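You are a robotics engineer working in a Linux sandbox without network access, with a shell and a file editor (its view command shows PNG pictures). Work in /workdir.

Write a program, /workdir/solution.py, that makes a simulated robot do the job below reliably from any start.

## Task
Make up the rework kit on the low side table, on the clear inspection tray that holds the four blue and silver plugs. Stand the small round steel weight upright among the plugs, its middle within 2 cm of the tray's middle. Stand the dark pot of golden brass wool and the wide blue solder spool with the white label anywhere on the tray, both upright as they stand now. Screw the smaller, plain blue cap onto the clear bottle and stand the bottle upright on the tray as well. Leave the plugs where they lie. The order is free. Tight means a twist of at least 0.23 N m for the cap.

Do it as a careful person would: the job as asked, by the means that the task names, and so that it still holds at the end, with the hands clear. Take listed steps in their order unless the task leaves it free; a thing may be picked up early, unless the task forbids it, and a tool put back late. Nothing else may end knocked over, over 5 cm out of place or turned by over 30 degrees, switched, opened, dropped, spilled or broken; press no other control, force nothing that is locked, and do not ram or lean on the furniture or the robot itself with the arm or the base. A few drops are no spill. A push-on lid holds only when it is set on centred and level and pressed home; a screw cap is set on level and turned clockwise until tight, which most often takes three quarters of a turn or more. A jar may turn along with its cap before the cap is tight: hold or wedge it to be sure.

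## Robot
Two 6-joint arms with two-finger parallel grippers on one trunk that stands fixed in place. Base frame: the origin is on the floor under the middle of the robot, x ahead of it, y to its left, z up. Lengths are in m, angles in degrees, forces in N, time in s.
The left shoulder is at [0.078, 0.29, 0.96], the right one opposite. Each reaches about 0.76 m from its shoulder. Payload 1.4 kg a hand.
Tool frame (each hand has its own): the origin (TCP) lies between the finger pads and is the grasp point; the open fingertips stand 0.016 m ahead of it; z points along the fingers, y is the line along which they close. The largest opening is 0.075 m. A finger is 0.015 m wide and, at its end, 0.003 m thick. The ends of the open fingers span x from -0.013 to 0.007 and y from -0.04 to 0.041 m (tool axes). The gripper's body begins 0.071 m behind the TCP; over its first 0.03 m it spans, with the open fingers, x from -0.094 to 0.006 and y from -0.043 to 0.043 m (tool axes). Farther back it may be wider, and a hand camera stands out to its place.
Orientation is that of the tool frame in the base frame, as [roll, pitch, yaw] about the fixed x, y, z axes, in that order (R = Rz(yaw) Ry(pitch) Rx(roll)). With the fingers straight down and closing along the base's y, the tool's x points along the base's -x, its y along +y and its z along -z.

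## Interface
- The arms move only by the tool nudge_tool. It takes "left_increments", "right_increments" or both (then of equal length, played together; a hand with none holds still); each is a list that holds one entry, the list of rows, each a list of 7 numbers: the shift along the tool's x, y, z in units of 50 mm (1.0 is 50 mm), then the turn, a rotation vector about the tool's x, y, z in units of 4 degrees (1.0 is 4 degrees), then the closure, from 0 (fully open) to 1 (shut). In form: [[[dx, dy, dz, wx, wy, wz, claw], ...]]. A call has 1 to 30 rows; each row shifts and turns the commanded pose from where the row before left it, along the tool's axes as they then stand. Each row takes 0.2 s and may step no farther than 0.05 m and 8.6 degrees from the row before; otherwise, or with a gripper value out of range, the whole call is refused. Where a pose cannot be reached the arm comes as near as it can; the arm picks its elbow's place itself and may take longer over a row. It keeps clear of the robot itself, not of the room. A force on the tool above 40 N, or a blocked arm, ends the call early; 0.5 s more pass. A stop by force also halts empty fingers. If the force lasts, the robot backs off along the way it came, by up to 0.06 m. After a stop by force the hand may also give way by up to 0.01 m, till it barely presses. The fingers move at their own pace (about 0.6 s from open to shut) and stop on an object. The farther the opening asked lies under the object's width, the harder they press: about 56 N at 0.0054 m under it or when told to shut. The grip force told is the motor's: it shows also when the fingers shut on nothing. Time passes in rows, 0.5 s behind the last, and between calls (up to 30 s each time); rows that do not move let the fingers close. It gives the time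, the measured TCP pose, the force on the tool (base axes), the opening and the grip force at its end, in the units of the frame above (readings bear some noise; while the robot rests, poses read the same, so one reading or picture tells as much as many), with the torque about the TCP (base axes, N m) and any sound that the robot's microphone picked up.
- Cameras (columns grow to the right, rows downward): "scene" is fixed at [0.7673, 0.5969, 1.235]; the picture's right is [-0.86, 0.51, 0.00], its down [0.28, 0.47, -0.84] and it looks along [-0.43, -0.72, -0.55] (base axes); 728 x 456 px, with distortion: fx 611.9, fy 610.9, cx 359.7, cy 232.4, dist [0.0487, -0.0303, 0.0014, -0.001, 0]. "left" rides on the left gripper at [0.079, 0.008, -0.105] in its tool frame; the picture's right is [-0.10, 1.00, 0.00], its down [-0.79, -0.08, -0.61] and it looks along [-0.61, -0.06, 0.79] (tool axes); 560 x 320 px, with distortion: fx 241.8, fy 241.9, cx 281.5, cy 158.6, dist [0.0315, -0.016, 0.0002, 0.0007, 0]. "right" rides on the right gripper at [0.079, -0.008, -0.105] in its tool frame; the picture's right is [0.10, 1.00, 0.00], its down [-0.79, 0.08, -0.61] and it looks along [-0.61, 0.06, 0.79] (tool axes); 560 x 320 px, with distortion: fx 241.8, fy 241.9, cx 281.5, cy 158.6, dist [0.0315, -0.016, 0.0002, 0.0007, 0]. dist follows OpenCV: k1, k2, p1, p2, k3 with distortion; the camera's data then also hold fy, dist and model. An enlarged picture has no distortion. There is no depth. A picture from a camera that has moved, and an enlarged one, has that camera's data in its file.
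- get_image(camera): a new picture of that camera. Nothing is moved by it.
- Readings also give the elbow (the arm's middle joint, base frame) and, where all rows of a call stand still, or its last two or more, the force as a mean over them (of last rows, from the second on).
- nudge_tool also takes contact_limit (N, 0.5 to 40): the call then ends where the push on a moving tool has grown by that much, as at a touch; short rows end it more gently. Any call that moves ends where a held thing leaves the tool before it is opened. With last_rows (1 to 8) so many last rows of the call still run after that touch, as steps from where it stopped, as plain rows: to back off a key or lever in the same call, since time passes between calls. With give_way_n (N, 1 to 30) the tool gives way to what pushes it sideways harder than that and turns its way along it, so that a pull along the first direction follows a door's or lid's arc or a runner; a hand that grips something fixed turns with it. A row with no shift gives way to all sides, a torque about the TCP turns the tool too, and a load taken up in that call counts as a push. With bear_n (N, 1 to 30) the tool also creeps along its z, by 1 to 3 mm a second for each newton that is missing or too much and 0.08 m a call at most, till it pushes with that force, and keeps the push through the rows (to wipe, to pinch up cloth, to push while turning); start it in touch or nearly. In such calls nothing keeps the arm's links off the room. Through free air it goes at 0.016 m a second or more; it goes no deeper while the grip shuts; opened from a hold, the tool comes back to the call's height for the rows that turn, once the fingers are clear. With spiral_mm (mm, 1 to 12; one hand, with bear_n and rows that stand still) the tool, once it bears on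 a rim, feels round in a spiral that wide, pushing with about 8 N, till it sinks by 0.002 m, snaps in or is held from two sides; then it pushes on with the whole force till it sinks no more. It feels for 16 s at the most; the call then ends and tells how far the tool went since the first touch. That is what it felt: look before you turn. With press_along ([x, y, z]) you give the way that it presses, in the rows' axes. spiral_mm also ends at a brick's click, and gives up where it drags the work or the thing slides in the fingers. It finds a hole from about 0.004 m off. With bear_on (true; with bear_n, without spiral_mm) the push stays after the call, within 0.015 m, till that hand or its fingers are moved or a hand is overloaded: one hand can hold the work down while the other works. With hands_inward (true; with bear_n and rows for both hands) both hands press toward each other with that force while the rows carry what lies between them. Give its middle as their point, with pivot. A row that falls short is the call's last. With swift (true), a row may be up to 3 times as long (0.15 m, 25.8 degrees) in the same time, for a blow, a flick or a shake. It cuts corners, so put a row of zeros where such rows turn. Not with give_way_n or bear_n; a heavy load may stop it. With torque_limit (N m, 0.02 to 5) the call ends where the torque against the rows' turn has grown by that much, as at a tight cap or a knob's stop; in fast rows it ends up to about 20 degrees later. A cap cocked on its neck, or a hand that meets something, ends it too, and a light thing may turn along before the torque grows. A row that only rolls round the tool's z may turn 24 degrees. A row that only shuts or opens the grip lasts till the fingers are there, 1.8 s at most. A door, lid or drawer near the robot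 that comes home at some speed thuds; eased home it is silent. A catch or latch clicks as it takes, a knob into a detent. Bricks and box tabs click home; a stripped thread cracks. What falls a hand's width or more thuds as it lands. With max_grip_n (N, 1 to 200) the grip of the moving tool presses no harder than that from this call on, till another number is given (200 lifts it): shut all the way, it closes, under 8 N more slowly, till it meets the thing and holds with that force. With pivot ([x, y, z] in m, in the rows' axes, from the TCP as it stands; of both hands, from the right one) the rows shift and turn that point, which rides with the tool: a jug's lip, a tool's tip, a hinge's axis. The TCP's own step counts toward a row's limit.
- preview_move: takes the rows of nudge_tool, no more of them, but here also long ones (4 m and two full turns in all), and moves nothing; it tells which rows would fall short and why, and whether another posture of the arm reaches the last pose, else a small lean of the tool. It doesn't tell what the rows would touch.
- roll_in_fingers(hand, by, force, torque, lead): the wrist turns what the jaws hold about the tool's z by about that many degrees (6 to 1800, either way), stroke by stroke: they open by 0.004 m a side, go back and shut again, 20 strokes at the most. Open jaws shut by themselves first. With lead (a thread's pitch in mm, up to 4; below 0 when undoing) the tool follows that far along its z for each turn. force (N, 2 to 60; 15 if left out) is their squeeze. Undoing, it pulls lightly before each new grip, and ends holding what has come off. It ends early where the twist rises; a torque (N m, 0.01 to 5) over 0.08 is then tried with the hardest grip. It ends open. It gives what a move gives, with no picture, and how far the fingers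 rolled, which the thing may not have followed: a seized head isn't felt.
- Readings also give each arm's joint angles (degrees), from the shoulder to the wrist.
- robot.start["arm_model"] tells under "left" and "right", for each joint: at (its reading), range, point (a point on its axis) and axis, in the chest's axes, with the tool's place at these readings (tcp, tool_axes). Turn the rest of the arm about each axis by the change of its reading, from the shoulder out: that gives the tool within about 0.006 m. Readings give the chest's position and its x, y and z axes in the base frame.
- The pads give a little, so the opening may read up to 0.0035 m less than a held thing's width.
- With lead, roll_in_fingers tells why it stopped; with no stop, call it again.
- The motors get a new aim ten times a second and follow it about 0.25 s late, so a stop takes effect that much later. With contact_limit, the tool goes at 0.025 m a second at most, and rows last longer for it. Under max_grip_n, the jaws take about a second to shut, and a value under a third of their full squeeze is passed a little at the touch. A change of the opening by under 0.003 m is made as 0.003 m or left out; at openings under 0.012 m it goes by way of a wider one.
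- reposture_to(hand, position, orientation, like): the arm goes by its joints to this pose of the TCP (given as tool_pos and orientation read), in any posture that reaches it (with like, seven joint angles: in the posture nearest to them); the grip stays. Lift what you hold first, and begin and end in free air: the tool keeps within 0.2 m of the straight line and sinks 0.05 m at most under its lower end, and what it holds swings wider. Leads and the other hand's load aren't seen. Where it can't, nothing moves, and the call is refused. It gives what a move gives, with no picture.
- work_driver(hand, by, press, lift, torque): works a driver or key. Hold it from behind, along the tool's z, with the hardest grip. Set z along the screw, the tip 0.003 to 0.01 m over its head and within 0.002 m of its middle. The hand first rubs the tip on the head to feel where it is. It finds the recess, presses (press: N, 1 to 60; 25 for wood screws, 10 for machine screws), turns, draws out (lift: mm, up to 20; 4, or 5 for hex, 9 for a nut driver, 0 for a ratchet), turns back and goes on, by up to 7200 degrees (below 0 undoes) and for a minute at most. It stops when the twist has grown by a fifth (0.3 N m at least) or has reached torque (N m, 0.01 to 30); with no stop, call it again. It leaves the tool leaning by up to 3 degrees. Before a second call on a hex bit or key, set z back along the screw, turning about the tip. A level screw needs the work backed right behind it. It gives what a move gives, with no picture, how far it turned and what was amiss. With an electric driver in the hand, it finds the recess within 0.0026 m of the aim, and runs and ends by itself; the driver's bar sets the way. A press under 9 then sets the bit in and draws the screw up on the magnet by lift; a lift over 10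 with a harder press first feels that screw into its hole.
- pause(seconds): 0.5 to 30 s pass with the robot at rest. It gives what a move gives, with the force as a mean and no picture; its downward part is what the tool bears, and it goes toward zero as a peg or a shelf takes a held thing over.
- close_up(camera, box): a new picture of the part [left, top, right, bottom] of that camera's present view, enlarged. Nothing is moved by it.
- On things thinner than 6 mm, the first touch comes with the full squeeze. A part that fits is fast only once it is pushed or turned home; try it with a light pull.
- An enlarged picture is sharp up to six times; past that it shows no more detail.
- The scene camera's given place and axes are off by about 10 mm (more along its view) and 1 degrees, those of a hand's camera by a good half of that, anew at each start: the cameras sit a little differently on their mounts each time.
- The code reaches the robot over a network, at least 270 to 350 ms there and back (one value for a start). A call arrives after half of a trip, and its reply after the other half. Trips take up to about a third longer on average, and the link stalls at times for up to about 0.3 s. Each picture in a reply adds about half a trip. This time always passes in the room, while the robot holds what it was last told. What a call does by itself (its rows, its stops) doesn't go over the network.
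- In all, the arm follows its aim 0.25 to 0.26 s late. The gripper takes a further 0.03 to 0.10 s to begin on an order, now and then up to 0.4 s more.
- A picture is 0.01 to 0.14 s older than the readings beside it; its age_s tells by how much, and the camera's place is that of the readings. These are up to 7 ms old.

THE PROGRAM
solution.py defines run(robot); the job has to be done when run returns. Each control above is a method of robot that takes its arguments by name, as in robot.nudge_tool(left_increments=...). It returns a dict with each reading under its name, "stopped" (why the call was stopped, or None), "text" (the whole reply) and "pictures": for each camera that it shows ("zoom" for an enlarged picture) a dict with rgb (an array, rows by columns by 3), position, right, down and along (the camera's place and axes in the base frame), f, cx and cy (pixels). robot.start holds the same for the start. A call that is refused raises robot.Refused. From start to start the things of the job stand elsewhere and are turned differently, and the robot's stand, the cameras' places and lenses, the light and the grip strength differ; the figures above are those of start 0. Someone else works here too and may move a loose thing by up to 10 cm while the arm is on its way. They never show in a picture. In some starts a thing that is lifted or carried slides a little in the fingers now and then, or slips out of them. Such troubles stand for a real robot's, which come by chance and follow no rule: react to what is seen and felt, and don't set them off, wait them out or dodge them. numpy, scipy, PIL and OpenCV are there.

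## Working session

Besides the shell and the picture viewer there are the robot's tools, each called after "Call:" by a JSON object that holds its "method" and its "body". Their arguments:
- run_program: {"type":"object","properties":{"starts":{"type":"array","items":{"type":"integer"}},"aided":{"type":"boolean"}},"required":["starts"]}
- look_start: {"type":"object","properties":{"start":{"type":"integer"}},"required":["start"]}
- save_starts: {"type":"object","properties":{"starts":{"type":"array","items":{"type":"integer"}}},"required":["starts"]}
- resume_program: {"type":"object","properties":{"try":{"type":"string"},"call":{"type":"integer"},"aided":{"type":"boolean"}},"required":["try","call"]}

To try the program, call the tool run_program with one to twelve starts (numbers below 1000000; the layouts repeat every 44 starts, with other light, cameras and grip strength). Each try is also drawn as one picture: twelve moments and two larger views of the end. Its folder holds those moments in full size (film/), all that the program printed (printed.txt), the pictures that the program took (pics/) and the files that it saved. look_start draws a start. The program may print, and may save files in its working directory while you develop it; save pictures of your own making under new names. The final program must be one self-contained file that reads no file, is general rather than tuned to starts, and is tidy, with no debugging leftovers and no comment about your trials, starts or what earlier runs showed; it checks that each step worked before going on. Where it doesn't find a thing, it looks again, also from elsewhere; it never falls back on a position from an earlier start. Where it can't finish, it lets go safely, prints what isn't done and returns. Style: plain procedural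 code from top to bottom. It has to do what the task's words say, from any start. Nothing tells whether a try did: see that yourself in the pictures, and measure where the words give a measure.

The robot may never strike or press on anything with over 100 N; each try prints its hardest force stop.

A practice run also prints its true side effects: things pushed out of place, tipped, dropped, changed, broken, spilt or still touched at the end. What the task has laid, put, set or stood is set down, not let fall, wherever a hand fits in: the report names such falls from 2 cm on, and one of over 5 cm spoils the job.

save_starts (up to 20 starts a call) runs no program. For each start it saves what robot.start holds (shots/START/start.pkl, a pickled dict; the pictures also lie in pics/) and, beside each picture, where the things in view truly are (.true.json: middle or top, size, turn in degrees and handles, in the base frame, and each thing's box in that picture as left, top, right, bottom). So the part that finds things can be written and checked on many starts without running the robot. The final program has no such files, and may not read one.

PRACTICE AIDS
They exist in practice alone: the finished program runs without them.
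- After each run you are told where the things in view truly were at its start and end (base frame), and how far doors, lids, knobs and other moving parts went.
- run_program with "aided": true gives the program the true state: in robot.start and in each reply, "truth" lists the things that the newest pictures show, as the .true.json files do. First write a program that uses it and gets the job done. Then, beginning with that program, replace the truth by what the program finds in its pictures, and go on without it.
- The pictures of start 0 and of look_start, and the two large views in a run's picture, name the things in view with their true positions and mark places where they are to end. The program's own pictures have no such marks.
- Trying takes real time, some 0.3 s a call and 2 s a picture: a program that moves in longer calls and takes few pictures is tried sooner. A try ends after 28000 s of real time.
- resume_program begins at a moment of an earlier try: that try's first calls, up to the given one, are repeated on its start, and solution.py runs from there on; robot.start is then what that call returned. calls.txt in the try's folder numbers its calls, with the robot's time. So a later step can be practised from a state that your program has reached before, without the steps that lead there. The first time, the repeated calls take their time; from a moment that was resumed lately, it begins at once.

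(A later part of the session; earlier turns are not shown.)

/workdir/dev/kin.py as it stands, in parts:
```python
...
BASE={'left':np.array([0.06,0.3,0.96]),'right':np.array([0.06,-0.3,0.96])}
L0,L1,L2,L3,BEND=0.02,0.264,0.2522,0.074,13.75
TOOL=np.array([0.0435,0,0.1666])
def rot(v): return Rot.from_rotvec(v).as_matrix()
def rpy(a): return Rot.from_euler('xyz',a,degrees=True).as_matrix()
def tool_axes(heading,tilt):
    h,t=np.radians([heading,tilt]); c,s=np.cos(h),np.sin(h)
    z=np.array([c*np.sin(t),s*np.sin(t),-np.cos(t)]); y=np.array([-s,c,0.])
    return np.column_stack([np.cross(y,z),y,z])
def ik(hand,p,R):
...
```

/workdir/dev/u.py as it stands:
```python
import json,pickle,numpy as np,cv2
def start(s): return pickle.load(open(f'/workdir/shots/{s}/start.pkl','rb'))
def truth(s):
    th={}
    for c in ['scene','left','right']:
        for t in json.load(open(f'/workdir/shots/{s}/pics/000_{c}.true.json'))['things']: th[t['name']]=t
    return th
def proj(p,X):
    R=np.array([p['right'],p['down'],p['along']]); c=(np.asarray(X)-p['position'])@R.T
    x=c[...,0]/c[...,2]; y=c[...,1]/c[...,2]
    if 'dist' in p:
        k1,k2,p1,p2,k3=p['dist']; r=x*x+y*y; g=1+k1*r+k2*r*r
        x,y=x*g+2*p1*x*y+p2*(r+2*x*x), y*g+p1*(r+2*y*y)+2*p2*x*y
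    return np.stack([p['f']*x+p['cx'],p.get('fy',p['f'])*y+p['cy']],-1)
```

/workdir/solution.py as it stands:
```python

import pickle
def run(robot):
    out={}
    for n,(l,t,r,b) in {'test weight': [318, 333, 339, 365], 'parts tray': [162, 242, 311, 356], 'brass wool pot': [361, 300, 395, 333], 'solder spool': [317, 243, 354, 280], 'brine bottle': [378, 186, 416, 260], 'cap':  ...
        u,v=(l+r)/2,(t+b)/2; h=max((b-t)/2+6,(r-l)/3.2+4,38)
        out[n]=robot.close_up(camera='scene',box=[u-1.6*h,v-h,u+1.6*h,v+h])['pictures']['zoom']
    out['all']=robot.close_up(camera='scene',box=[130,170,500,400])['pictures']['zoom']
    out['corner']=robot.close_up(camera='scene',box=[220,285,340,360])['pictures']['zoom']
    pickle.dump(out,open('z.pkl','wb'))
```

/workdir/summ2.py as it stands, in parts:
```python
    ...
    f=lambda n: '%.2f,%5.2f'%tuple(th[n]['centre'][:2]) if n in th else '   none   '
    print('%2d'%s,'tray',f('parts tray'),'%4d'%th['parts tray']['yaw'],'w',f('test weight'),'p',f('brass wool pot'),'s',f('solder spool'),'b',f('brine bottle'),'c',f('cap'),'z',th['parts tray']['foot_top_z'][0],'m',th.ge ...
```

View /tmp/a.png

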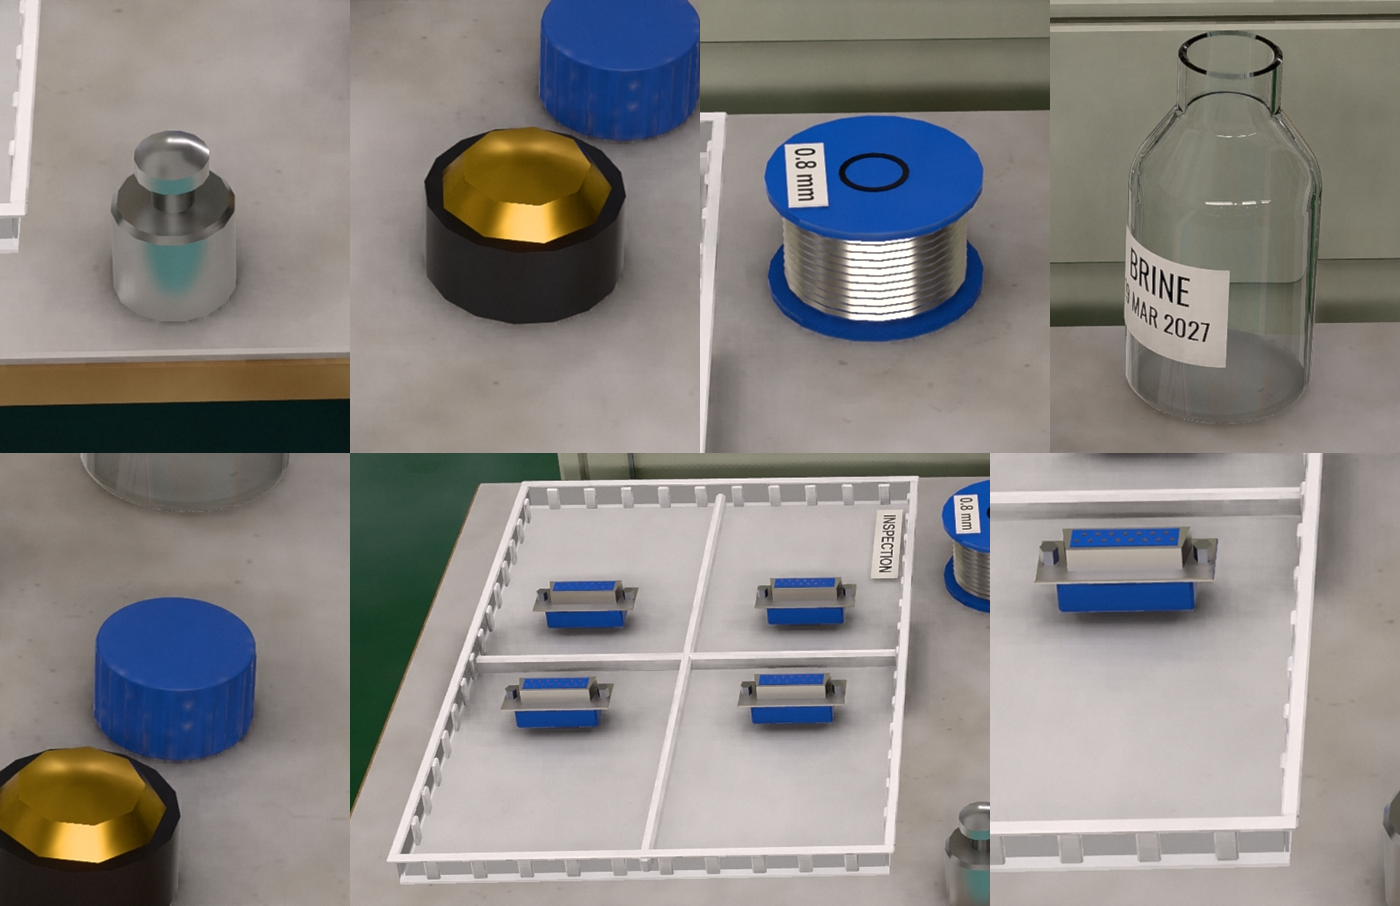

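```bash
cd /workdir/dev; cat > fit0.py <<'E'
import numpy as np, cv2
from scipy.ndimage import map_coordinates
from kin import rot
TZ=0.66
# drums: r, zlo, zhi, channel (None: only hides), sign
SH={'cap':[(0.0235,0,0.026,'blue',1)],
'spool':[(0.0338,0.037,0.040,'blue',1),(0.0338,0,0.003,'blue',1),(0.029,0.003,0.037,None,0)],
'pot':[(0.0275,0,0.025,'lum',-1),(0.021,0.025,0.036,None,0)],
'weight':[(0.0158,0,0.027,'lum',0),(0.0098,0.036,0.043,'lum',0)],
'bottle':[(0.035,0,0.088,'lum',0),(0.018,0.113,0.136,'lum',0)]}
def prep(p):
    rgb=p['rgb']; f=p['f']
    if 'dist' in p:
        K=np.array([[f,0,p['cx']],[0,p['fy'],p['cy']],[0,0,1]]); K2=K.copy(); K2[1,1]=f
        rgb=cv2.undistort(rgb,K,np.array(p['dist'],float),None,K2)
    a=cv2.GaussianBlur(rgb.astype(np.float32),(0,0),0.7); r,g,b=a[...,0],a[...,1],a[...,2]
    R=np.array([p['right'],p['down'],p['along']]).T; u,_,vt=np.linalg.svd(R)
    return dict(rgb=rgb,f=f,c=np.array([p['cx'],p['cy']]),C=np.array(p['position'],float),R=u@vt,lum=a.mean(2),blue=b-g,gold=np.minimum(r-b,1.5*(g-b)))
def pix(v,X,C=None,R=None):
    c=(X-(v['C'] if C is None else C))@(v['R'] if R is None else R)
    return v['f']*c[...,:2]/np.maximum(c[...,2:],1e-3)+v['c']
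def drum_edges(o,r,z0,z1,C,n=48):
    a=np.arange(n)*2*np.pi/n; N=np.stack([np.cos(a),np.sin(a),0*a],1); T=np.stack([-N[:,1],N[:,0],0*a],1); up=np.array([0,0,1.])
    P,Tn,O=[],[],[]
    for z,s in((z0,-1),(z1,1)):
        X=o+r*N+z*up; side=((C-X)*N).sum(1)>0; face=(C[2]-X[:,2])*s>0; k=side!=face
        P+=[X[k]];Tn+=[T[k]];O+=[(N+s*up)[k]]
    d=C[:2]-o[:2]; D=np.linalg.norm(d); m=int((z1-z0)/(r*2*np.pi/n))
    if D>r and m:
        for s in(-1,1):
            b=np.arctan2(d[1],d[0])+s*np.arccos(r/D); nn=np.array([np.cos(b),np.sin(b),0])
            P+=[o+r*nn+np.outer(z0+(z1-z0)*(np.arange(m)+.5)/m,up)];Tn+=[np.tile(up,(m,1))];O+=[np.tile(nn,(m,1))]
    return np.vstack(P),np.vstack(Tn),np.vstack(O)
def hidden(P,C,o,r,z0,z1):
    d=C-P; e=P[:,:2]-o[:2]; a=(d[:,:2]**2).sum(1)+1e-12; b=(e*d[:,:2]).sum(1); q=b*b-a*((e*e).sum(1)-r*r); s=np.sqrt(np.maximum(q,0))
    dz=np.where(abs(d[:,2])<1e-9,1e-9,d[:,2]); t0,t1=(o[2]+z0-P[:,2])/dz,(o[2]+z1-P[:,2])/dz
    return (q>0)&(np.maximum(np.maximum((-b-s)/a,np.minimum(t0,t1)),0)<np.minimum(np.minimum((-b+s)/a,np.maximum(t0,t1)),1))
def tray_lines(o,yaw):
    u=np.array([np.cos(yaw),np.sin(yaw),0]); w=np.array([-u[1],u[0],0]); up=np.array([0,0,1.]); P,T,O=[],[],[]
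    for a,b,ha,offs in((u,w,0.145,((-0.1035,.016),(0,.013),(0.1035,.016))),(w,u,0.1,((-0.1485,.016),(0,.013),(0.1485,.016)))):
        t=np.arange(-ha,ha+1e-6,0.01)
        for off,z in offs:
            if off==0: continue
            s=np.sign(off)
            P+=[o+np.outer(t,a)+(off+s*0.0025)*b+z*up]; T+=[np.tile(a,(len(t),1))]; O+=[np.tile(s*b,(len(t),1))]
    return np.vstack(P),np.vstack(T),np.vstack(O)
def samp(img,uv): return map_coordinates(img,[uv[...,1],uv[...,0]],order=1,mode='nearest')
def search(v,P,T,O,ch,sign,reach):
    uv=pix(v,P); t=pix(v,P+1e-4*T)-uv; n=np.stack([t[:,1],-t[:,0]],1); n/=np.linalg.norm(n,axis=1)[:,None]+1e-12
    n*=np.sign(((pix(v,P+1e-4*O)-uv)*n).sum(1))[:,None]
    s=np.arange(-reach-1,reach+1.01,.5); prof=samp(v[ch],uv[:,None]+s[None,:,None]*n[:,None])
    g=prof[:,:-2]-prof[:,2:]; g=g*sign if sign else abs(g); s=s[1:-1]
    k=np.argmax((g*np.exp(-.5*(s/reach)**2))[:,1:-1],1)+1; i=np.arange(len(P)); a,b,c=g[i,k-1],g[i,k],g[i,k+1]
    off=s[k]+.25*np.clip((a-c)/np.minimum(a-2*b+c,-1e-6),-1,1)
    h,w=v[ch].shape; ok=(b>=a)&(b>=c)&(b>5)&(uv[:,0]>4)&(uv[:,0]<w-5)&(uv[:,1]>4)&(uv[:,1]<h-5)&((P-v['C'])@v['R'][:,2]>0.03)
    if 'mask' in v: ok&=samp(v['mask'],uv)<.01
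    return uv,n,off,ok
def edges(v,W,reach,names):
    out=[]
    for nm in names:
        if nm=='tray': items=[(None,)+tray_lines(W['tray'],W['yaw'])+('lum',1)]
        else: items=[(d,)+drum_edges(W[nm],*d[:3],v['C'])+d[3:] for d in SH[nm] if d[3]]
        for d,P,T,O,ch,sg in items:
            vis=np.ones(len(P),bool)
            for n2 in SH:
                for d2 in SH[n2]:
                    if not(n2==nm and d2 is d): vis&=~hidden(P,v['C'],W[n2],d2[0]+(.0005 if n2==nm else .002),d2[1],d2[2])
            uv,n,off,ok=search(v,P,T,O,ch,sg,reach); k=ok&vis
            out.append((nm,P[k],uv[k],n[k],off[k]))
    return out
def jac(v,P,n):
    c=(P-v['C'])@v['R']; g=np.column_stack([n,-(n*c[:,:2]).sum(1)/c[:,2]])*v['f']/c[:,2:]
    return g@v['R'].T
def fitcam(v,W,names,reaches=(10,7,5,3,2,2),sp=0.012,sr=0.1):
    C0,R0=v['C'].copy(),v['R'].copy(); from scipy.spatial.transform import Rotation as Rot
    for reach in reaches:
        E=edges(v,W,reach,names); P=np.vstack([e[1] for e in E]); n=np.vstack([e[3] for e in E]); off=np.concatenate([e[4] for e in E])
        G=jac(v,P,n); J=np.hstack([-G,-np.cross(P-v['C'],G)]); x0=np.r_[v['C']-C0,Rot.from_matrix(v['R']@R0.T).as_rotvec()]; L=np.diag([sp**-2]*3+[sr**-2]*3); dx=np.zeros(6)
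        for it in range(6):
            s=max(reach*.6**it/1.5,.4); w=1/(1+((off-J@dx)/s)**2)**2/1.0**2; H=(J*w[:,None]).T@J
            dx=np.linalg.solve(H+L,(J*w[:,None]).T@off-L@x0)
        v['C']=v['C']+dx[:3]; v['R']=rot(dx[3:])@v['R']
    res=off-J@dx
    return H,{nm:sum(int((abs(e[4])<1).sum()) for e in E if e[0]==nm) for nm in names},E
def coarse(v,W,rng=10):
    pts={'blue':[],'gold':[]}; ring=[]
    a=np.arange(12)*np.pi/6; N=np.stack([np.cos(a),np.sin(a),0*a],1)
    B=np.vstack([W['cap']+[0,0,.026]+.018*N,W['spool']+[0,0,.04]+.029*N]); G=W['pot']+[0,0,.033]+.015*N
    mb=cv2.GaussianBlur((v['blue']>.35*v['lum']).astype(np.float32)*(v['blue']>20),(0,0),2); mg=cv2.GaussianBlur((v['gold']>.5*v['lum']).astype(np.float32)*(v['gold']>20),(0,0),2)
    from scipy.spatial.transform import Rotation as Rot
    g=np.radians(np.arange(-rng,rng+.1,.7)); ws=np.array([[x,y,z] for x in g for y in g for z in np.radians([-7,-3.5,0,3.5,7])]); Rs=v['R']@Rot.from_rotvec(ws).as_matrix()
    sc=-(ws**2).sum(1)*60
    for X,m in((B,mb),(G,mg)):
        c=np.einsum('pi,kij->kpj',X-v['C'],Rs); uv=v['f']*c[...,:2]/c[...,2:]+v['c']; sc=sc+map_coordinates(m,[uv[...,1],uv[...,0]],order=1).sum(1)
    v['R']=Rs[np.argmax(sc)]
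def finger_mask(v):
    d=(v['lum']<55).astype(np.uint8); m=np.zeros_like(d); 
    cv2.fillPoly(m,[np.array([[215,112],[232,130],[232,245],[325,245],[325,115],[355,112],[500,250],[480,320],[90,320],[60,250]])],1)
    v['mask']=cv2.dilate(d*m,np.ones((7,7),np.uint8)).astype(np.float32)
NM={'test weight':'weight','brass wool pot':'pot','solder spool':'spool','brine bottle':'bottle','cap':'cap','parts tray':'tray'}
def world(tr):
    W={NM[t['name']]:np.array(t['centre'][:2]+[t['foot_top_z'][0]]) for t in tr if t['name'] in NM}
    W['yaw']=np.radians([t['yaw'] for t in tr if t['name']=='parts tray'][0]); return W
def draw(v,E,k=1):
    im=cv2.resize(v['rgb'],None,fx=k,fy=k,interpolation=cv2.INTER_CUBIC)
    for nm,P,uv,n,off in E:
        for q,o in zip(uv,off): cv2.circle(im,tuple(np.round((q+.5)*k-.5).astype(int).tolist()),1 if k>1 else 0,(0,255,0) if abs(o)<1 else (255,0,0),-1)
    return im
E
cat > cal1.py <<'E'
from fit0 import *
import pickle
from scipy.spatial.transform import Rotation as Rot
out={};ims=[]
for s in [0,9,36,19]:
    D=pickle.load(open(f'../runs/005_start{s}/log.pkl','rb')); W=world(D['truth']); out[s]=[]
    for k,e in enumerate(D['log']):
        v=prep(e['pic']); C0,R0=v['C'].copy(),v['R'].copy(); finger_mask(v); coarse(v,W)
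        try:
            fitcam(v,W,['cap','spool','pot'],(10,7,5)); H,cnt,E=fitcam(v,W,['cap','spool','pot','tray'],(6,4,3,2,2),sp=.03,sr=.3)
        except Exception as x: print(x); continue
        dw=np.degrees(Rot.from_matrix(v['R']@R0.T).as_rotvec())
        if s==36: print(k,e['hand'][0],np.round(e['r'][e['hand']+'_joint angles']).astype(int),((v['C']-C0)*1e3).round(0),dw.round(1),list(cnt.values()))
        out[s].append(dict(hand=e['hand'],r=e['r'],C0=C0,R0=R0,C=v['C'],R=v['R'],H=H,cnt=cnt,want=e['want']))
        if s==36 and k%10==2: ims.append(draw(v,E))
pickle.dump(out,open('cal1.pkl','wb'))
cv2.imwrite('/tmp/a.png',np.vstack([np.hstack(ims[:2]),np.hstack(ims[2:4])])[:,:,::-1])
E
python3 cal1.py
```

```text
0 l [  4  43   0  99  12  74 -31] [12. 17. 11.] [ 0.9 -5.9 -8.4] [22, 46, 0, 37]
1 l [ 27  33   0 108  39  90  25] [-1. 14.  3.] [-4.  -2.  -7.1] [43, 56, 31, 10]
2 l [  5  21   0 130  30  90  45] [-16.  13.   7.] [-2.9 -4.2 -7.6] [31, 53, 37, 20]
3 l [21 48  0 71 60 90  2] [ 5. 14. -2.] [-4.  -2.3 -7.3] [25, 44, 0, 41]
4 l [26 34  0 97 50 90 12] [ 6. 15.  3.] [-4.7 -1.1 -7.1] [40, 45, 25, 25]
5 l [27 37  0 97 45 90 18] [ 4. 17.  4.] [-4.6 -1.2 -7.2] [42, 51, 19, 19]
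6 l [ 26  30   0 104  46  90 -28] [11.  1.  4.] [-3.3 -1.5 -7.7] [50, 24, 8, 18]
7 l [16 64  0 47 53 92 10] [-2. 12.  7.] [-0.1 -2.1 -6.4] [0, 10, 0, 37]
8 l [ 19  42   0  82  57  90 -29] [17. 12.  2.] [-4.4 -1.1 -7.8] [47, 56, 0, 23]
9 l [ 27  26   0 110  44  90  19] [-2. 10.  2.] [-3.4 -2.4 -7. ] [38, 58, 42, 16]
10 l [ 13  32   0 114  33  90 -36] [10.  8.  1.] [-3.8 -3.1 -7.6] [37, 48, 36, 9]
11 l [ 27  28   0 110  44  90 -36] [10. -1.  2.] [-3.5 -2.  -7.1] [48, 24, 15, 22]
12 l [ 12  71   0  38  56  84 -24] [ 4. 16.  3.] [-1.9 -4.2 -6.8] [0, 44, 0, 18]
13 l [  9  28   0 119  34  89  -9] [-1. 11.  0.] [-2.7 -4.5 -7.6] [19, 53, 37, 5]
14 l [20 66  0 48 64 90  9] [-1. 10.  4.] [-2.6 -1.9 -3.7] [0, 46, 0, 16]
15 l [ 12  31   0 118  32  90 -32] [9. 8. 1.] [-3.8 -3.  -7.5] [48, 40, 38, 4]
16 l [ 27  27   0 115  39  90  28] [-6. 10.  1.] [-3.2 -2.8 -7. ] [32, 64, 37, 12]
17 l [  8  29   0 117  33  90  18] [-8. 17.  3.] [-3.2 -4.4 -7.5] [43, 3, 38, 13]
18 l [ 10  51   0  73  41  87 -13] [ 2. 18.  5.] [-1.5 -3.5 -6.6] [0, 53, 0, 30]
19 l [  6  14   0 120  46  89 -47] [ 3. -0.  3.] [-2.1 -5.1 -7.7] [35, 63, 36, 12]
20 r [ 47  44   0  90  33  82 -33] [  5. -11.  10.] [-2.4 -0.9  0.7] [52, 31, 29, 18]
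21 r [52 77  0 22 81 90 42] [-5. -5.  4.] [-2.4 -1.6  1. ] [41, 69, 24, 9]
22 r [56 78  0 24 79 90 32] [ -6. -13.   5.] [-1.5 -2.   1.9] [53, 4, 0, 20]
23 r [53 70  0 45 65 90 38] [-6. -8.  4.] [-1.3 -1.6  1.3] [44, 25, 11, 9]
24 r [53 47  0 89 30 92  5] [-1. -7. 10.] [-2.9 -1.   0.7] [47, 16, 3, 13]
25 r [ 56  37   0 108   5  84 -12] [  2. -13.   4.] [-2.4 -1.4  0. ] [46, 50, 33, 25]
26 r [ 48  76   0  22  73 102  56] [-10.  -2.   0.] [-2.9 -1.   1.2] [30, 59, 8, 37]
27 r [54 69  0 47 64 90 27] [ -2. -11.   6.] [-1.1 -1.3  1.2] [47, 17, 0, 5]
28 r [58 56  0 80 15 86 -7] [  1. -13.   3.] [-2.5 -1.5  0. ] [40, 50, 39, 23]
29 r [ 51  66   0  39  73  89 -45] [ 6. -3. 12.] [-2.3 -0.8  1.3] [49, 55, 32, 17]
30 r [ 56  53   0  82  26 113  46] [-6. -6. -0.] [-2.8 -1.4  0.6] [42, 52, 39, 21]
31 r [ 51  65   0  48  66  91 -32] [ 5. -5. 12.] [-2.3 -0.9  1.4] [54, 31, 36, 20]
32 r [54 53  0 76 39 96 28] [-5. -9. -1.] [-1.7 -2.1  0.8] [36, 42, 18, 11]
33 r [53 64  0 54 60 91 10] [ -2. -11.   6.] [-1.1 -1.5  1.5] [49, 9, 3, 7]
34 r [52 47  0 79 54 90 -7] [-8. -7.  6.] [-2.  -3.6  1.5] [46, 0, 30, 20]
35 r [ 42  30   0 119   5  76 -26] [ -0. -14.  10.] [-2.8 -0.6  0.2] [52, 9, 35, 8]
36 r [53 50  0 71 58 89 -1] [-7. -9.  4.] [-2.  -3.6  1.3] [50, 0, 24, 19]
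37 r [ 47  43   0  85  41  83 -33] [ 3. -8. 12.] [-2.8 -0.8  0.8] [53, 28, 37, 22]
38 r [50 65  0 47 54 97 31] [-4. -6.  3.] [-2.5 -1.2  0.7] [45, 54, 40, 30]
39 r [50 40  0 91 36 90 -2] [ 2. -5.  9.] [-3.4 -1.   1.1] [33, 25, 2, 30]
```

View /tmp/a.png

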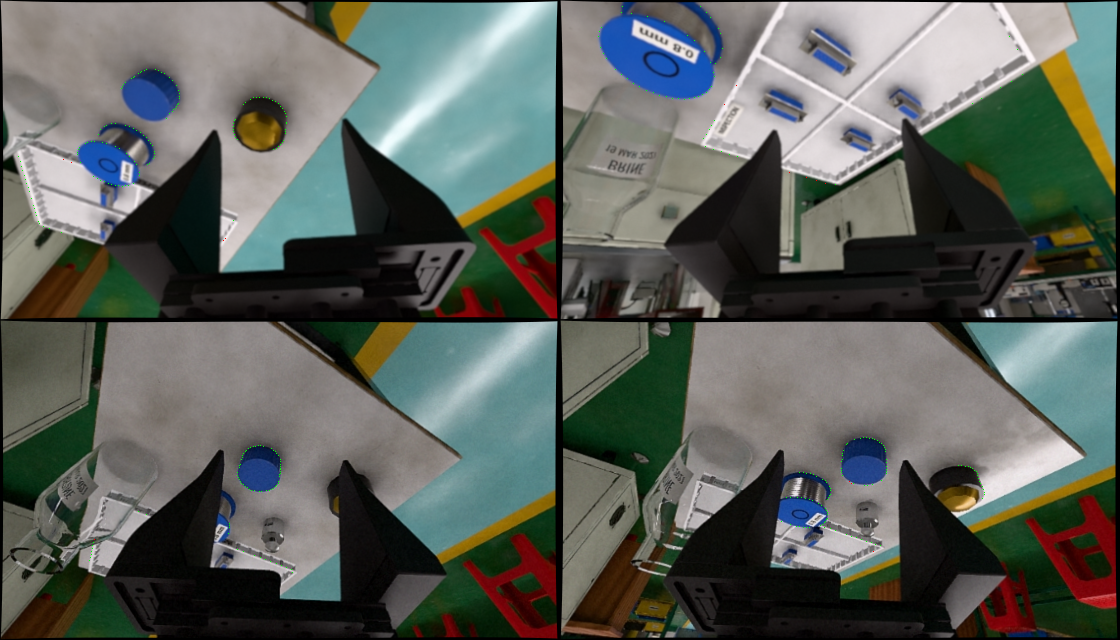

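```bash
cd /workdir/dev; cat > cal2.py <<'E'
from fit0 import *
from kin import *
import pickle
from scipy.optimize import least_squares
np.set_printoptions(linewidth=200,suppress=True,precision=1)
D=pickle.load(open('cal1.pkl','rb'))
def axes(h,p,R):
    W=p-R@TOOL; az=np.arctan2(*(W-BASE[h])[1::-1]); e=np.array([np.cos(az),np.sin(az),0]); n=np.array([-e[1],e[0],0]); up=np.array([0,0,1.])
    z=R[:,2]; d=z-(z@n)*n; d/=np.linalg.norm(d); q=ik(h,p,R); S=BASE[h]+L0*e; a=np.radians(q[1]); E=S+L1*(np.sin(a)*e+np.cos(a)*up)
    return [(BASE[h],up),(S,n),(E,n),(W-L3*d,n),(W,np.cross(n,d)),(W,z)],e
def predict(e,x,mode):
    h=e['hand']; p=np.array(e['r'][h+'_tool_pos']); R=rpy(e['r'][h+'_orientation']); A,er=axes(h,p,R)
    dq=x[:6].copy()
    if 'g' in mode:
        com=p-R@[0.04,0,0.15]
        for j in(1,2,3,4): 
            tq=np.cross(com-A[j][0],[0,0,-1.])@A[j][1]*1.2+(np.cross((A[2][0]+A[3][0])/2-A[j][0],[0,0,-1.])@A[j][1]*1.5 if j<3 else 0)
            dq[j]+=x[11+j]*tq
    C=e['C0']+R@x[6:9]; Rc=rot(R@x[9:12])@e['R0']
    for j in range(5,-1,-1):
        Q=rot(A[j][1]*dq[j]); C=A[j][0]+Q@(C-A[j][0]); Rc=Q@Rc
    if 'b' in mode:
        Q=rot(x[19:22]); C=BASE[h]+x[16:19]+Q@(C-BASE[h]); Rc=Q@Rc
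    return C,Rc
for s in D:
  for h in('left','right'):
    Es=[e for e in D[s] if e['hand']==h and min(e['cnt']['cap'],e['cnt']['spool'])>20 and e['cnt']['pot']>7]
    if len(Es)<6: continue
    for mode in ['t','j','jg','jgb']:
        sig=np.r_[[.05 if 'j' in mode else 1e-6]*6,[.006 if 'j' in mode else .03]*3,[.01 if 'j' in mode else .1]*3,[.05]*4,[.01]*3,[.02]*3]
        def res(x,raw=False):
            out=[]
            for e in Es:
                C,Rc=predict(e,x*sig,mode); d=np.r_[e['C']-C,Rot.from_matrix(e['R']@Rc.T).as_rotvec()]
                if raw:
                    X=e['C']+e['R'][:,2]*.25; out.append(np.r_[((X-e['C'])@e['R']-(X-C)@Rc)*1e3,np.degrees(d[3:])]); continue
                S=np.linalg.inv(e['H'])+np.diag([.001**2]*3+[.003**2]*3); out.append(np.linalg.solve(np.linalg.cholesky(S),d))
            return np.array(out) if raw else np.r_[np.concatenate(out),x]
        r=least_squares(res,np.zeros(22),loss='soft_l1',f_scale=2); x=r.x*sig; e=res(r.x,True)
        print(s,h,len(Es),mode,'cost %.0f'%r.cost,'rms',np.sqrt((e**2).mean(0)),'dq',np.degrees(x[:6]),'cam',x[6:9]*1e3,np.degrees(x[9:12]),*(['g',np.degrees(x[12:16])] if 'g' in mode else []),*(['b',x[16:19]*1e3,np.degrees(x[19:])] if 'b' in mode else []))
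E
python3 cal2.py
```

```text
0 left 14 t cost 48 rms [2.  1.  0.8 0.3 0.4 0.4] dq [ 0. -0. -0. -0. -0. -0.] cam [2.6 6.1 1.2] [-0.1 -0.7  1.2]
0 left 14 j cost 41 rms [1.3 0.8 0.8 0.2 0.4 0.4] dq [-0.   0.4  0.  -0.7 -0.1  1.2] cam [ 3.5  3.4 -2.1] [-0.  -0.5 -0. ]
0 left 14 jg cost 40 rms [1.4 0.8 0.8 0.2 0.4 0.4] dq [-0.  -0.  -0.1 -0.7 -0.1  1.2] cam [ 3.4  3.4 -2. ] [-0.  -0.4 -0. ] g [0.5 0.5 0.  0.1]
0 left 14 jgb cost 38 rms [1.3 0.8 0.8 0.3 0.3 0.4] dq [ 0.   0.2  0.4 -1.4  0.1  1.2] cam [ 3.8  3.3 -0.9] [-0.  -0.5 -0. ] g [0.2 1.2 0.1 0.3] b [ 1.8 -1.4  2.9] [ 0.1 -0.3  0. ]
9 left 18 t cost 79 rms [1.6 1.8 1.  0.7 0.2 0.3] dq [ 0.  0.  0.  0. -0.  0.] cam [-7.6 11.9 -0.9] [-0.3  1.3  2.7]
9 left 18 j cost 50 rms [1.4 1.4 0.9 0.4 0.2 0.4] dq [ 0.2  1.1 -0.9  0.9  0.   3. ] cam [-7.8  4.4 -4.4] [-0.5  0.3  0. ]
9 left 18 jg cost 50 rms [1.4 1.3 1.  0.4 0.2 0.4] dq [ 0.3  1.3 -1.   0.9  0.   3. ] cam [-7.7  4.3 -4.3] [-0.5  0.3  0. ] g [-0.2  0.1  1.2 -0.2]
9 left 18 jgb cost 33 rms [1.2 0.8 0.8 0.3 0.2 0.3] dq [-0.1 -0.5  0.2  1.2  0.7  2.6] cam [-4.9  2.2 -3.8] [-0.8 -0.   0. ] g [ 0.8 -0.5  2.   0.1] b [ 8.1 -1.3 -1.6] [ 0.5 -0.3 -0. ]
9 right 15 t cost 107 rms [2.2 1.3 1.2 0.8 0.7 0.2] dq [-0.  0.  0.  0. -0. -0.] cam [-1.1  3.5 -8.1] [-1.4  0.6  2.7]
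9 right 15 j cost 25 rms [1.  0.8 0.7 0.2 0.2 0.2] dq [-1.1 -0.4  1.2 -0.7 -2.   1.5] cam [-4.3  1.8 -9.7] [-0.3  0.6  0. ]
9 right 15 jg cost 24 rms [1.  0.7 0.7 0.2 0.2 0.2] dq [-1.1 -0.6  1.2 -0.7 -1.9  1.6] cam [-4.2  1.7 -9.4] [-0.3  0.6  0. ] g [ 0.2 -0.   1.9  0.3]
9 right 15 jgb cost 23 rms [1.  0.7 0.6 0.3 0.2 0.2] dq [-0.7 -0.9  1.1 -0.7 -2.   1.9] cam [-4.   2.1 -8.2] [-0.2  0.5  0. ] g [ 0.1 -0.1  1.7  0.2] b [ 0.9 -2.4  2.9] [-0.5  0.6 -0.1]
36 left 11 t cost 256 rms [6.2 5.7 3.  1.  2.7 0.2] dq [-0. -0. -0. -0.  0.  0.] cam [ 0.7 12.8 -2.1] [ 3.1 -2.9  7.4]
36 left 11 j cost 59 rms [1.4 1.7 1.3 0.7 0.8 0.3] dq [ 0.1 -2.1  4.1 -5.7  3.2  7.3] cam [ -3.8   1.1 -12.9] [0.1 0.5 0.2]
36 left 11 jg cost 48 rms [1.6 1.2 1.2 0.7 0.5 0.3] dq [ 0.1 -6.3  4.5 -4.3  3.2  7.3] cam [-4.   1.2 -5.7] [0.  0.5 0.2] g [ 4.1 -2.  -0.1 -0.1]
36 left 11 jgb cost 38 rms [0.9 0.9 0.6 0.6 0.5 0.3] dq [ 1.5 -4.8  1.9 -2.4  4.2  8.8] cam [-3.5  2.1 -1.1] [0.1 0.3 0.1] g [ 2.9 -2.2 -0.  -0. ] b [-11.5  -7.5   0.5] [ 1.2 -0.   0.2]
36 right 12 t cost 193 rms [2.3 4.7 2.9 1.  1.5 0.2] dq [-0.  0.  0.  0.  0. -0.] cam [ 6.6 -5.9 -6.6] [ 1.6  0.9 -1.3]
36 right 12 j cost 33 rms [1.4 1.5 1.3 0.4 0.3 0.1] dq [ 0.2  1.6 -1.2  0.8  2.6 -1. ] cam [  5.3  -2.1 -13.1] [-0.3 -0.1 -0. ]
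36 right 12 jg cost 31 rms [1.4 1.1 1.2 0.4 0.3 0.1] dq [ 0.2  2.  -0.7  0.9  2.5 -1. ] cam [  5.5  -2.  -13. ] [-0.3 -0.2 -0. ] g [-0.3 -1.6  2.3  0.1]
36 right 12 jgb cost 25 rms [1.1 1.  1.1 0.4 0.2 0.1] dq [ 0.3  0.5  0.4  0.8  2.2 -0.9] cam [ 7.  -2.9 -9. ] [-0.3 -0.3  0. ] g [ 0.3 -0.5  2.6  0.3] b [ 2.5  3.9 -0.2] [ 0.1 -0.6  0. ]
19 left 10 t cost 138 rms [4.2 3.4 1.5 1.4 1.2 0.2] dq [ 0.  0.  0.  0. -0. -0.] cam [-9.7  8.8 -1.8] [-0.2  2.5  2.9]
19 left 10 j cost 60 rms [2.4 2.  1.2 0.4 0.7 0.2] dq [-0.1  2.3 -2.1  2.5 -1.6  2.8] cam [-9.9  2.3 -5.5] [ 0.5 -0.2  0. ]
19 left 10 jg cost 56 rms [2.2 1.9 1.  0.5 0.7 0.2] dq [-0.1  2.5 -1.3  2.8 -1.4  2.9] cam [-10.2   2.   -4.3] [ 0.4 -0.2  0. ] g [-0.4 -2.2  2.2 -0.4]
19 left 10 jgb cost 33 rms [1.2 0.6 0.7 0.2 0.7 0.2] dq [-0.8 -1.5  2.1  1.6 -0.7  2. ] cam [-5.3  0.1  0.4] [ 0.1 -0.6  0.1] g [-0.1  0.7  1.3  0.1] b [19.6 -4.7  2.2] [ 1.2  0.4 -0.1]
19 right 12 t cost 95 rms [1.5 1.4 1.1 0.5 0.8 0.4] dq [-0.  0.  0.  0. -0.  0.] cam [ 4.2 -4.2  4.5] [-1.9  0.2  0.9]
19 right 12 j cost 44 rms [1.3 0.8 0.9 0.5 0.4 0.4] dq [-1.  -0.5  1.2 -0.6 -1.8 -0.1] cam [ 0.1 -1.   1.9] [-0.4  0.6  0. ]
19 right 12 jg cost 42 rms [1.3 0.7 0.8 0.5 0.4 0.4] dq [-1.  -1.4  0.7 -0.6 -1.8 -0.1] cam [-0.1 -1.2  2.8] [-0.5  0.6  0. ] g [ 0.6  1.4  2.4 -0.1]
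19 right 12 jgb cost 40 rms [1.1 0.7 0.8 0.5 0.4 0.4] dq [-0.2 -0.3  0.5 -1.  -1.7  0.6] cam [-0.1 -0.9  4.3] [-0.4  0.7  0. ] g [ 0.4  1.4  2.5 -0.1] b [ 3.2 -5.8  4.8] [ 0.3 -0.2 -0. ]
```

```bash
cd /workdir; (sed -n '1,/^if __name__/p' dev/kin.py | head -n -1; cat <<'E'
import pickle
def pose(r,h): return np.array(r[h+'_tool_pos']),rpy(r[h+'_orientation'])
def rows_to(p,R,q,S,claw):
    w=Rot.from_matrix(R.T@S).as_rotvec(); n=int(max(1,np.ceil(np.linalg.norm(q-p)/0.03),np.ceil(np.degrees(np.linalg.norm(w))/6)))
    return [list(map(float,np.r_[(R@rot(w*i/n)).T@(q-p)/n/0.05,np.degrees(w)/n/4,claw])) for i in range(n)]
def run(robot):
    st=robot.start; T={t['name']:t for t in st['truth']}
    r=st; log=[]
    def go(h,q,S):
        nonlocal r
        rows=rows_to(*pose(r,h),q,S,0)
        for i in range(0,len(rows),28): r=robot.nudge_tool(**{h+'_increments':[rows[i:i+28]+[[0]*7]]})
    def shot(h,tag,box):
        im=robot.close_up(camera=h,box=box)['pictures']['zoom']
        log.append(dict(hand=h,tag=tag,pic=im,r={k:v for k,v in r.items() if k not in('pictures','truth','text')}))
    for h,sg in(('right',-1),('left',1)):
        go(h,np.array([0.3,0.3*sg,0.93]),tool_axes(0,0))
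    c=np.array(T['cap']['centre'])
    for h,sg in(('left',1),('right',-1)):
        go(h,np.array([c[0]-0.09,c[1]+0.02,0.86]),tool_axes(0,0))
        for cl in (0,.35,.7,1,0):
            r=robot.nudge_tool(**{h+'_increments':[[[0]*6+[cl]]*2]}); print(cl,r[h+'_grip_width'])
            shot(h,'claw',[0,0,560,320]); shot(h,'tips',[180,95,380,209])
        for d in ([0,.4,0,0,0,0],[.4,0,0,0,0,0],[0,0,-.4,0,0,0],[0,0,0,0,0,2],[0,0,0,2,0,0]):
            for s in(1,-1):
                r=robot.nudge_tool(**{h+'_increments':[[[s*a for a in d]+[0],[0]*7,[0]*7,[-s*a/2 for a in d]+[0],[-s*a/2 for a in d]+[0],[0]*7]]})
                shot(h,'play',[140,20,420,180])
        go(h,np.array([0.3,0.3*sg,0.93]),tool_axes(0,0))
    pickle.dump(dict(log=log,truth=st['truth'],start={k:v for k,v in st.items()}),open('log.pkl','wb'))
E
) > solution.py
```

```text
(no output)
```

Call:
{"method": "run_program", "body": {"starts": [19,4], "aided": true}}

```text
start 19: the program ran to its end; ended at 94 s after 76 calls; force stops 0; side effects: none; picture: runs/007_start19/film.png
truly, at the start (base frame, m): test weight middle [0.553, 0.131, 0.682], turned 32.0 degrees; parts tray middle [0.699, -0.03, 0.668], turned 90.0 degrees; brass wool pot middle [0.472, 0.047, 0.678], turned 59.0 degrees; solder spool middle [0.542, -0.107, 0.68], turned 93.0 degrees; brine bottle middle [0.424, -0.169, 0.728], turned 130.0 degrees; cap middle [0.439, -0.03, 0.673], turned 90.0 degrees; data plug middle [0.644, -0.07, 0.674], turned 180.0 degrees; data plug middle [0.644, 0.01, 0.674], turned 180.0 degrees
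truly, at the end (base frame, m): test weight middle [0.553, 0.131, 0.682], turned 32.0 degrees; parts tray middle [0.699, -0.03, 0.668], turned 90.0 degrees; brass wool pot middle [0.472, 0.047, 0.678], turned 59.0 degrees; solder spool middle [0.542, -0.107, 0.68], turned 93.0 degrees; brine bottle middle [0.424, -0.169, 0.728], turned 130.0 degrees; cap middle [0.439, -0.03, 0.673], turned 90.0 degrees
truly, parts that move: inspection machine take-up spool turns from 0 (shut) to 360 (open) degrees: 0 at the start, 0 to 0 on the way, 0 at the end
0 0.0751
0.35 0.0488
0.7 0.0229
1 0.0
0 0.0751
0 0.0751
0.35 0.0488
0.7 0.0229
1 0.0
0 0.0747

start 4: the program ran to its end; ended at 95 s after 76 calls; force stops 0; side effects: none; picture: runs/007_start4/film.png
truly, at the start (base frame, m): test weight middle [0.44, 0.131, 0.682], turned -13.0 degrees; parts tray middle [0.71, -0.002, 0.668], turned 90.0 degrees; brass wool pot middle [0.519, 0.144, 0.678], turned -174.0 degrees; solder spool middle [0.544, 0.054, 0.68], turned -146.0 degrees; brine bottle middle [0.428, -0.142, 0.728], turned -48.0 degrees; cap middle [0.45, -0.002, 0.673], turned 90.0 degrees
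truly, at the end (base frame, m): test weight middle [0.44, 0.131, 0.682], turned -13.0 degrees; parts tray middle [0.71, -0.002, 0.668], turned 90.0 degrees; brass wool pot middle [0.519, 0.144, 0.678], turned -174.0 degrees; solder spool middle [0.544, 0.054, 0.68], turned -146.0 degrees; brine bottle middle [0.428, -0.142, 0.728], turned -48.0 degrees; cap middle [0.45, -0.002, 0.673], turned 90.0 degrees
0 0.075
0.35 0.049
0.7 0.023
1 0.0
0 0.075
0 0.075
0.35 0.049
0.7 0.023
1 0.0
0 0.0746
```

```bash
cd /workdir/dev; cat > play.py <<'E'
from fit0 import *
from kin import *
import pickle
np.set_printoptions(linewidth=200,suppress=True,precision=1)
for s in (19,4):
    D=pickle.load(open(f'../runs/007_start{s}/log.pkl','rb')); W=world(D['truth'])
    for h in('left','right'):
        ref=None; rows=[]
        for e in D['log']:
            if e['hand']==h and e['tag']=='play':
                v=prep(e['pic']); C0,R0=v['C'].copy(),v['R'].copy(); v['mask']=cv2.dilate(((v['lum']<40)&(np.arange(318)[:,None]>190)).astype(np.uint8),np.ones((7,7))).astype(np.float32)
                if ref is None: coarse(v,W); fitcam(v,W,['cap','spool','pot'],(20,14,10,7,5))
                else: v['C']=C0+ref[0]; v['R']=ref[1]@R0; fitcam(v,W,['cap','spool','pot'],(10,7,5),sp=.002,sr=.02)
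                H,cnt,E=fitcam(v,W,['cap','spool','pot'],(4,3,2,2),sp=.01,sr=.05)
                if ref is None: ref=(v['C']-C0,v['R']@R0.T)
                X=W['cap']; d=((X-v['C'])@v['R']-(X-C0-ref[0])@(ref[1]@R0))*1e3
                rows.append(d)
        print(s,h,list(cnt.values())); print(np.array(rows).T)
D=pickle.load(open(f'../runs/007_start19/log.pkl','rb'))['log']
g=lambda e:(255*(e['pic']['rgb']/255.)**.6).astype(np.uint8)
cv2.imwrite('/tmp/a.png',np.vstack([np.hstack([g(D[i]) for i in (0,4,6)]),np.hstack([g(D[i]) for i in (1,5,21)])])[:,:,::-1])
E
python3 play.py
```

```text
19 left [40, 3, 4]
[[-0.   2.1  2.4 -0.1 -0.1  0.3  2.3  0.5  0.3  1.7]
 [-0.   2.7  1.1  1.5  1.2  1.1  2.3  0.8  0.4  2.4]
 [ 0.   1.   1.7  2.   0.9 -0.9  1.7  1.5  0.9  0.9]]
19 right [49, 9, 5]
[[ 0.   1.4 -0.7  2.1  1.3  1.4  1.8  0.   0.4  1.6]
 [ 0.  -1.8 -0.7 -1.1 -0.9 -1.  -1.4 -0.1 -0.4 -1.6]
 [-0.   0.   0.8 -1.1 -0.1 -1.3 -0.5  0.1 -1.2 -0.3]]
4 left [40, 6, 2]
[[ 0.   1.7  1.8 -0.3 -0.   0.6  1.9  0.7  0.6  1.6]
 [-0.   2.   0.7  0.8  1.   0.5  1.7  0.4  0.1  1.8]
 [-0.  -0.7  1.7 -1.8 -1.4 -0.4 -0.6 -0.9  0.3 -0.2]]
4 right [39, 17, 0]
[[ 0.   1.9 -0.2  2.4  2.3  2.   2.1  0.4  0.5  1.9]
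 [ 0.  -1.8 -0.8 -1.2 -1.2 -1.6 -1.4 -0.4 -0.6 -1.4]
 [ 0.  -1.1  0.  -0.3 -0.9 -0.  -0.5 -0.8 -0.3 -1.1]]
```

View /tmp/a.png

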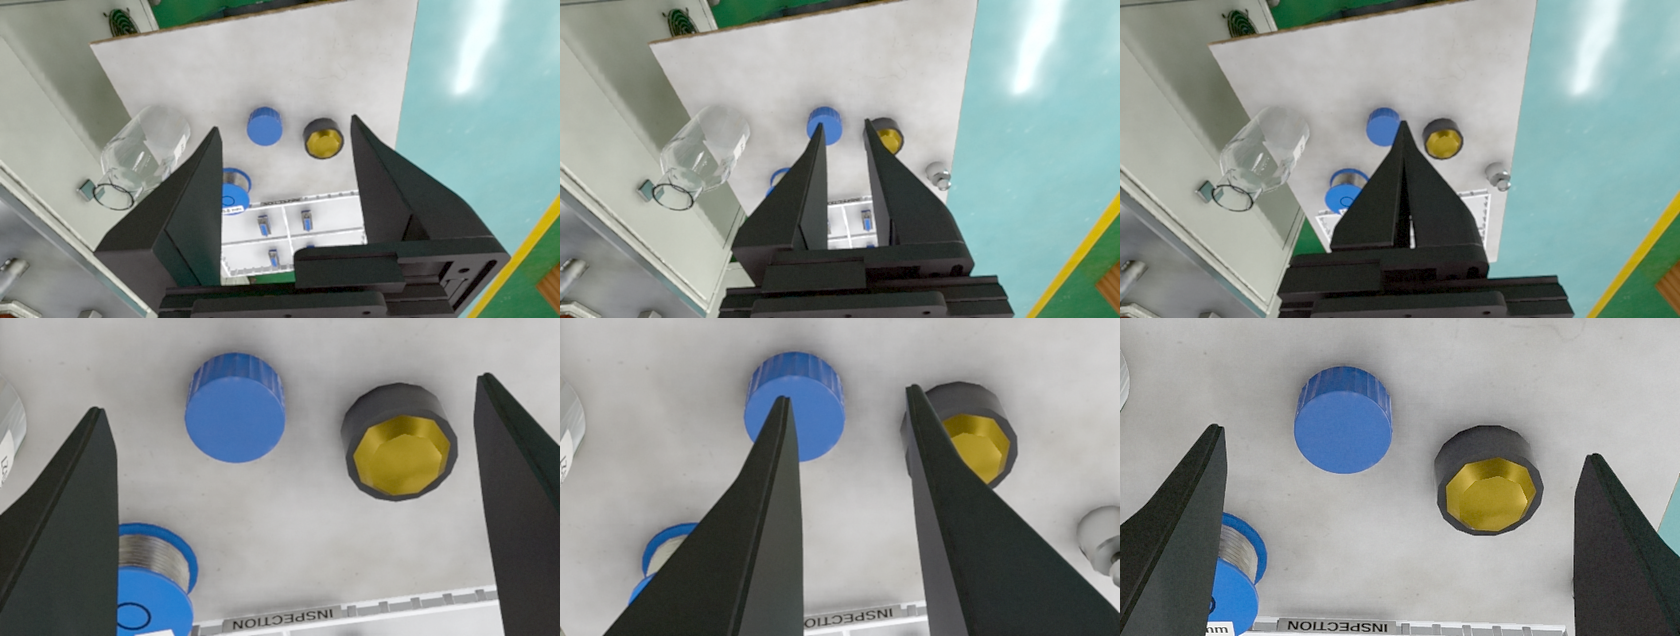

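```bash
cd /workdir/dev; cat > fing.py <<'E'
from fit0 import *
from kin import *
from u import start
import pickle
np.set_printoptions(linewidth=200,suppress=True,precision=1)
def tip(v,guess,rad):
    x,y=np.round(guess).astype(int); y0=max(0,y-rad); sub=v['lum'][y0:y+2*rad,x-rad:x+rad]
    d=np.percentile(sub[-rad//2:],10); b=np.median(sub[:rad//2])
    if b-d<60: return None
    big=cv2.resize(sub,None,fx=4,fy=4,interpolation=cv2.INTER_LINEAR)<(b+d)/2
    n,l,st,_=cv2.connectedComponentsWithStats(big.astype(np.uint8))
    if n!=2: return None
    ys,xs=np.nonzero(l==1); top=ys.min()
    if top==0: return None
    k=ys<top+4*v['f']/242
    return np.array([x-rad+(xs[k].mean()+.5)/4-.5,y0+top/4-.5])
def tool(v,r,h):
    p=np.array(r[h+'_tool_pos']); R=rpy(r[h+'_orientation']); return (v['C']-p)@R,R.T@v['R']
def ray(v,uv,Rt): return Rt@np.r_[(uv-v['c'])/v['f'],1]
def stereo(v,a,b,Ct,Rt,sep):
    A=np.column_stack([-ray(v,a,Rt),ray(v,b,Rt)]); t=np.linalg.lstsq(A,[0,sep,0],rcond=None)[0]
    return Ct+(t[0]*ray(v,a,Rt)+t[1]*ray(v,b,Rt))/2
if __name__=='__main__':
  M=[]
  for s in range(44):
    d=start(s)
    for h in('left','right'):
        v=prep(d['pictures'][h]); Ct,Rt=tool(v,d,h); p=np.array(d[h+'_tool_pos']); R=rpy(d[h+'_orientation'])
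        T=[tip(v,pix(v,p+R@[.005,sg*.039,.016]),20) for sg in(-1,1)]
        if T[0] is not None and T[1] is not None: M.append(stereo(v,*T,Ct,Rt,0.078)*1e3)
  M=np.array(M); print(len(M),M.mean(0),np.median(M,0),M.std(0),Ct,Rt.round(3).tolist())
  # shape
  import matplotlib
E
python3 fing.py; python3 - <<'E'
import sys; sys.path.insert(0,'/workdir/dev')
from fing import *
im=np.full((560,1500,3),255,np.uint8); K=6
for j,(s,h) in enumerate([(19,'left'),(19,'right'),(4,'left'),(4,'right')]):
    D=[e for e in pickle.load(open(f'/workdir/runs/007_start{s}/log.pkl','rb'))['log'] if e['hand']==h]
    e=D[1]; v=prep(e['pic']); Ct,Rt=tool(v,e['r'],h); p=np.array(e['r'][h+'_tool_pos']); R=rpy(e['r'][h+'_orientation'])
    T=[tip(v,pix(v,p+R@[.005,sg*.039,.016]),int(22 if 0 else 40)) for sg in(-1,1)]
    if T[0] is None or T[1] is None: print('skip',s,h,T); continue
    m=stereo(v,*T,Ct,Rt,.078); print(s,h,m*1e3); Ct=Ct+np.array([.005,0,.016])-m
    for e in D[:6]:
        v=prep(e['pic']); w=e['r'][h+'_grip_width']
        cs,_=cv2.findContours((v['lum']<60).astype(np.uint8),cv2.RETR_LIST,cv2.CHAIN_APPROX_NONE); c=np.vstack(cs)[:,0].astype(float)
        rays=np.column_stack([(c-v['c'])/v['f'],np.ones(len(c))])@Rt.T
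        X=Ct+rays*((.006-Ct[0])/rays[:,0])[:,None]
        col=[(255,0,0),(0,160,0),(0,0,255),(0,0,0)][j]
        for q in X:
            u,vv=int(100+(abs(q[1])-w/2)*1e3*K),int(140-q[2]*1e3*K)
            if 0<=u<500 and 0<=vv<560: im[vv,u]=col
        if w>.07:
          for sg in(-1,1):
            X=Ct+rays*((sg*w/2-Ct[1])/rays[:,1])[:,None]
            for q in X[rays[:,1]*sg>0]:
                u,vv=int(1200+q[0]*1e3*K),int(140-q[2]*1e3*K)
                if 600<=u<1500 and 0<=vv<560: im[vv,u]=col
for k in range(-100,60,10):
    for u0 in(100,1200):
        if (u0==100 and k>=-10) or u0==1200: cv2.line(im,(u0+k*K,0),(u0+k*K,560),(220,220,220)); cv2.putText(im,str(k),(u0+k*K,10),0,.35,(0,0,0))
    cv2.line(im,(0,140-k*K),(1500,140-k*K),(220,220,220)); cv2.putText(im,str(k),(0,140-k*K),0,.35,(0,0,0))
cv2.imwrite('/tmp/a.png',im)
E
```

```text
3 [ 8.7 -0.5 14.1] [ 8.5 -1.1 13.5] [4.6 3.2 4.8] [ 0.1 -0.  -0.1] [[0.1, -0.787, -0.609], [0.995, 0.077, 0.063], [-0.003, -0.612, 0.791]]
skip 19 left [array([95.5, 88. ]), None]
19 right [ 4.   0.3 11.5]
skip 4 left [array([ 92.4, 138.2]), None]
4 right [ 5.2  0.6 14.2]Traceback (most recent call last):
  File "/workdir/dev/fing.py", line 33, in <module>
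    import matplotlib
ModuleNotFoundError: No module named 'matplotlib'
```

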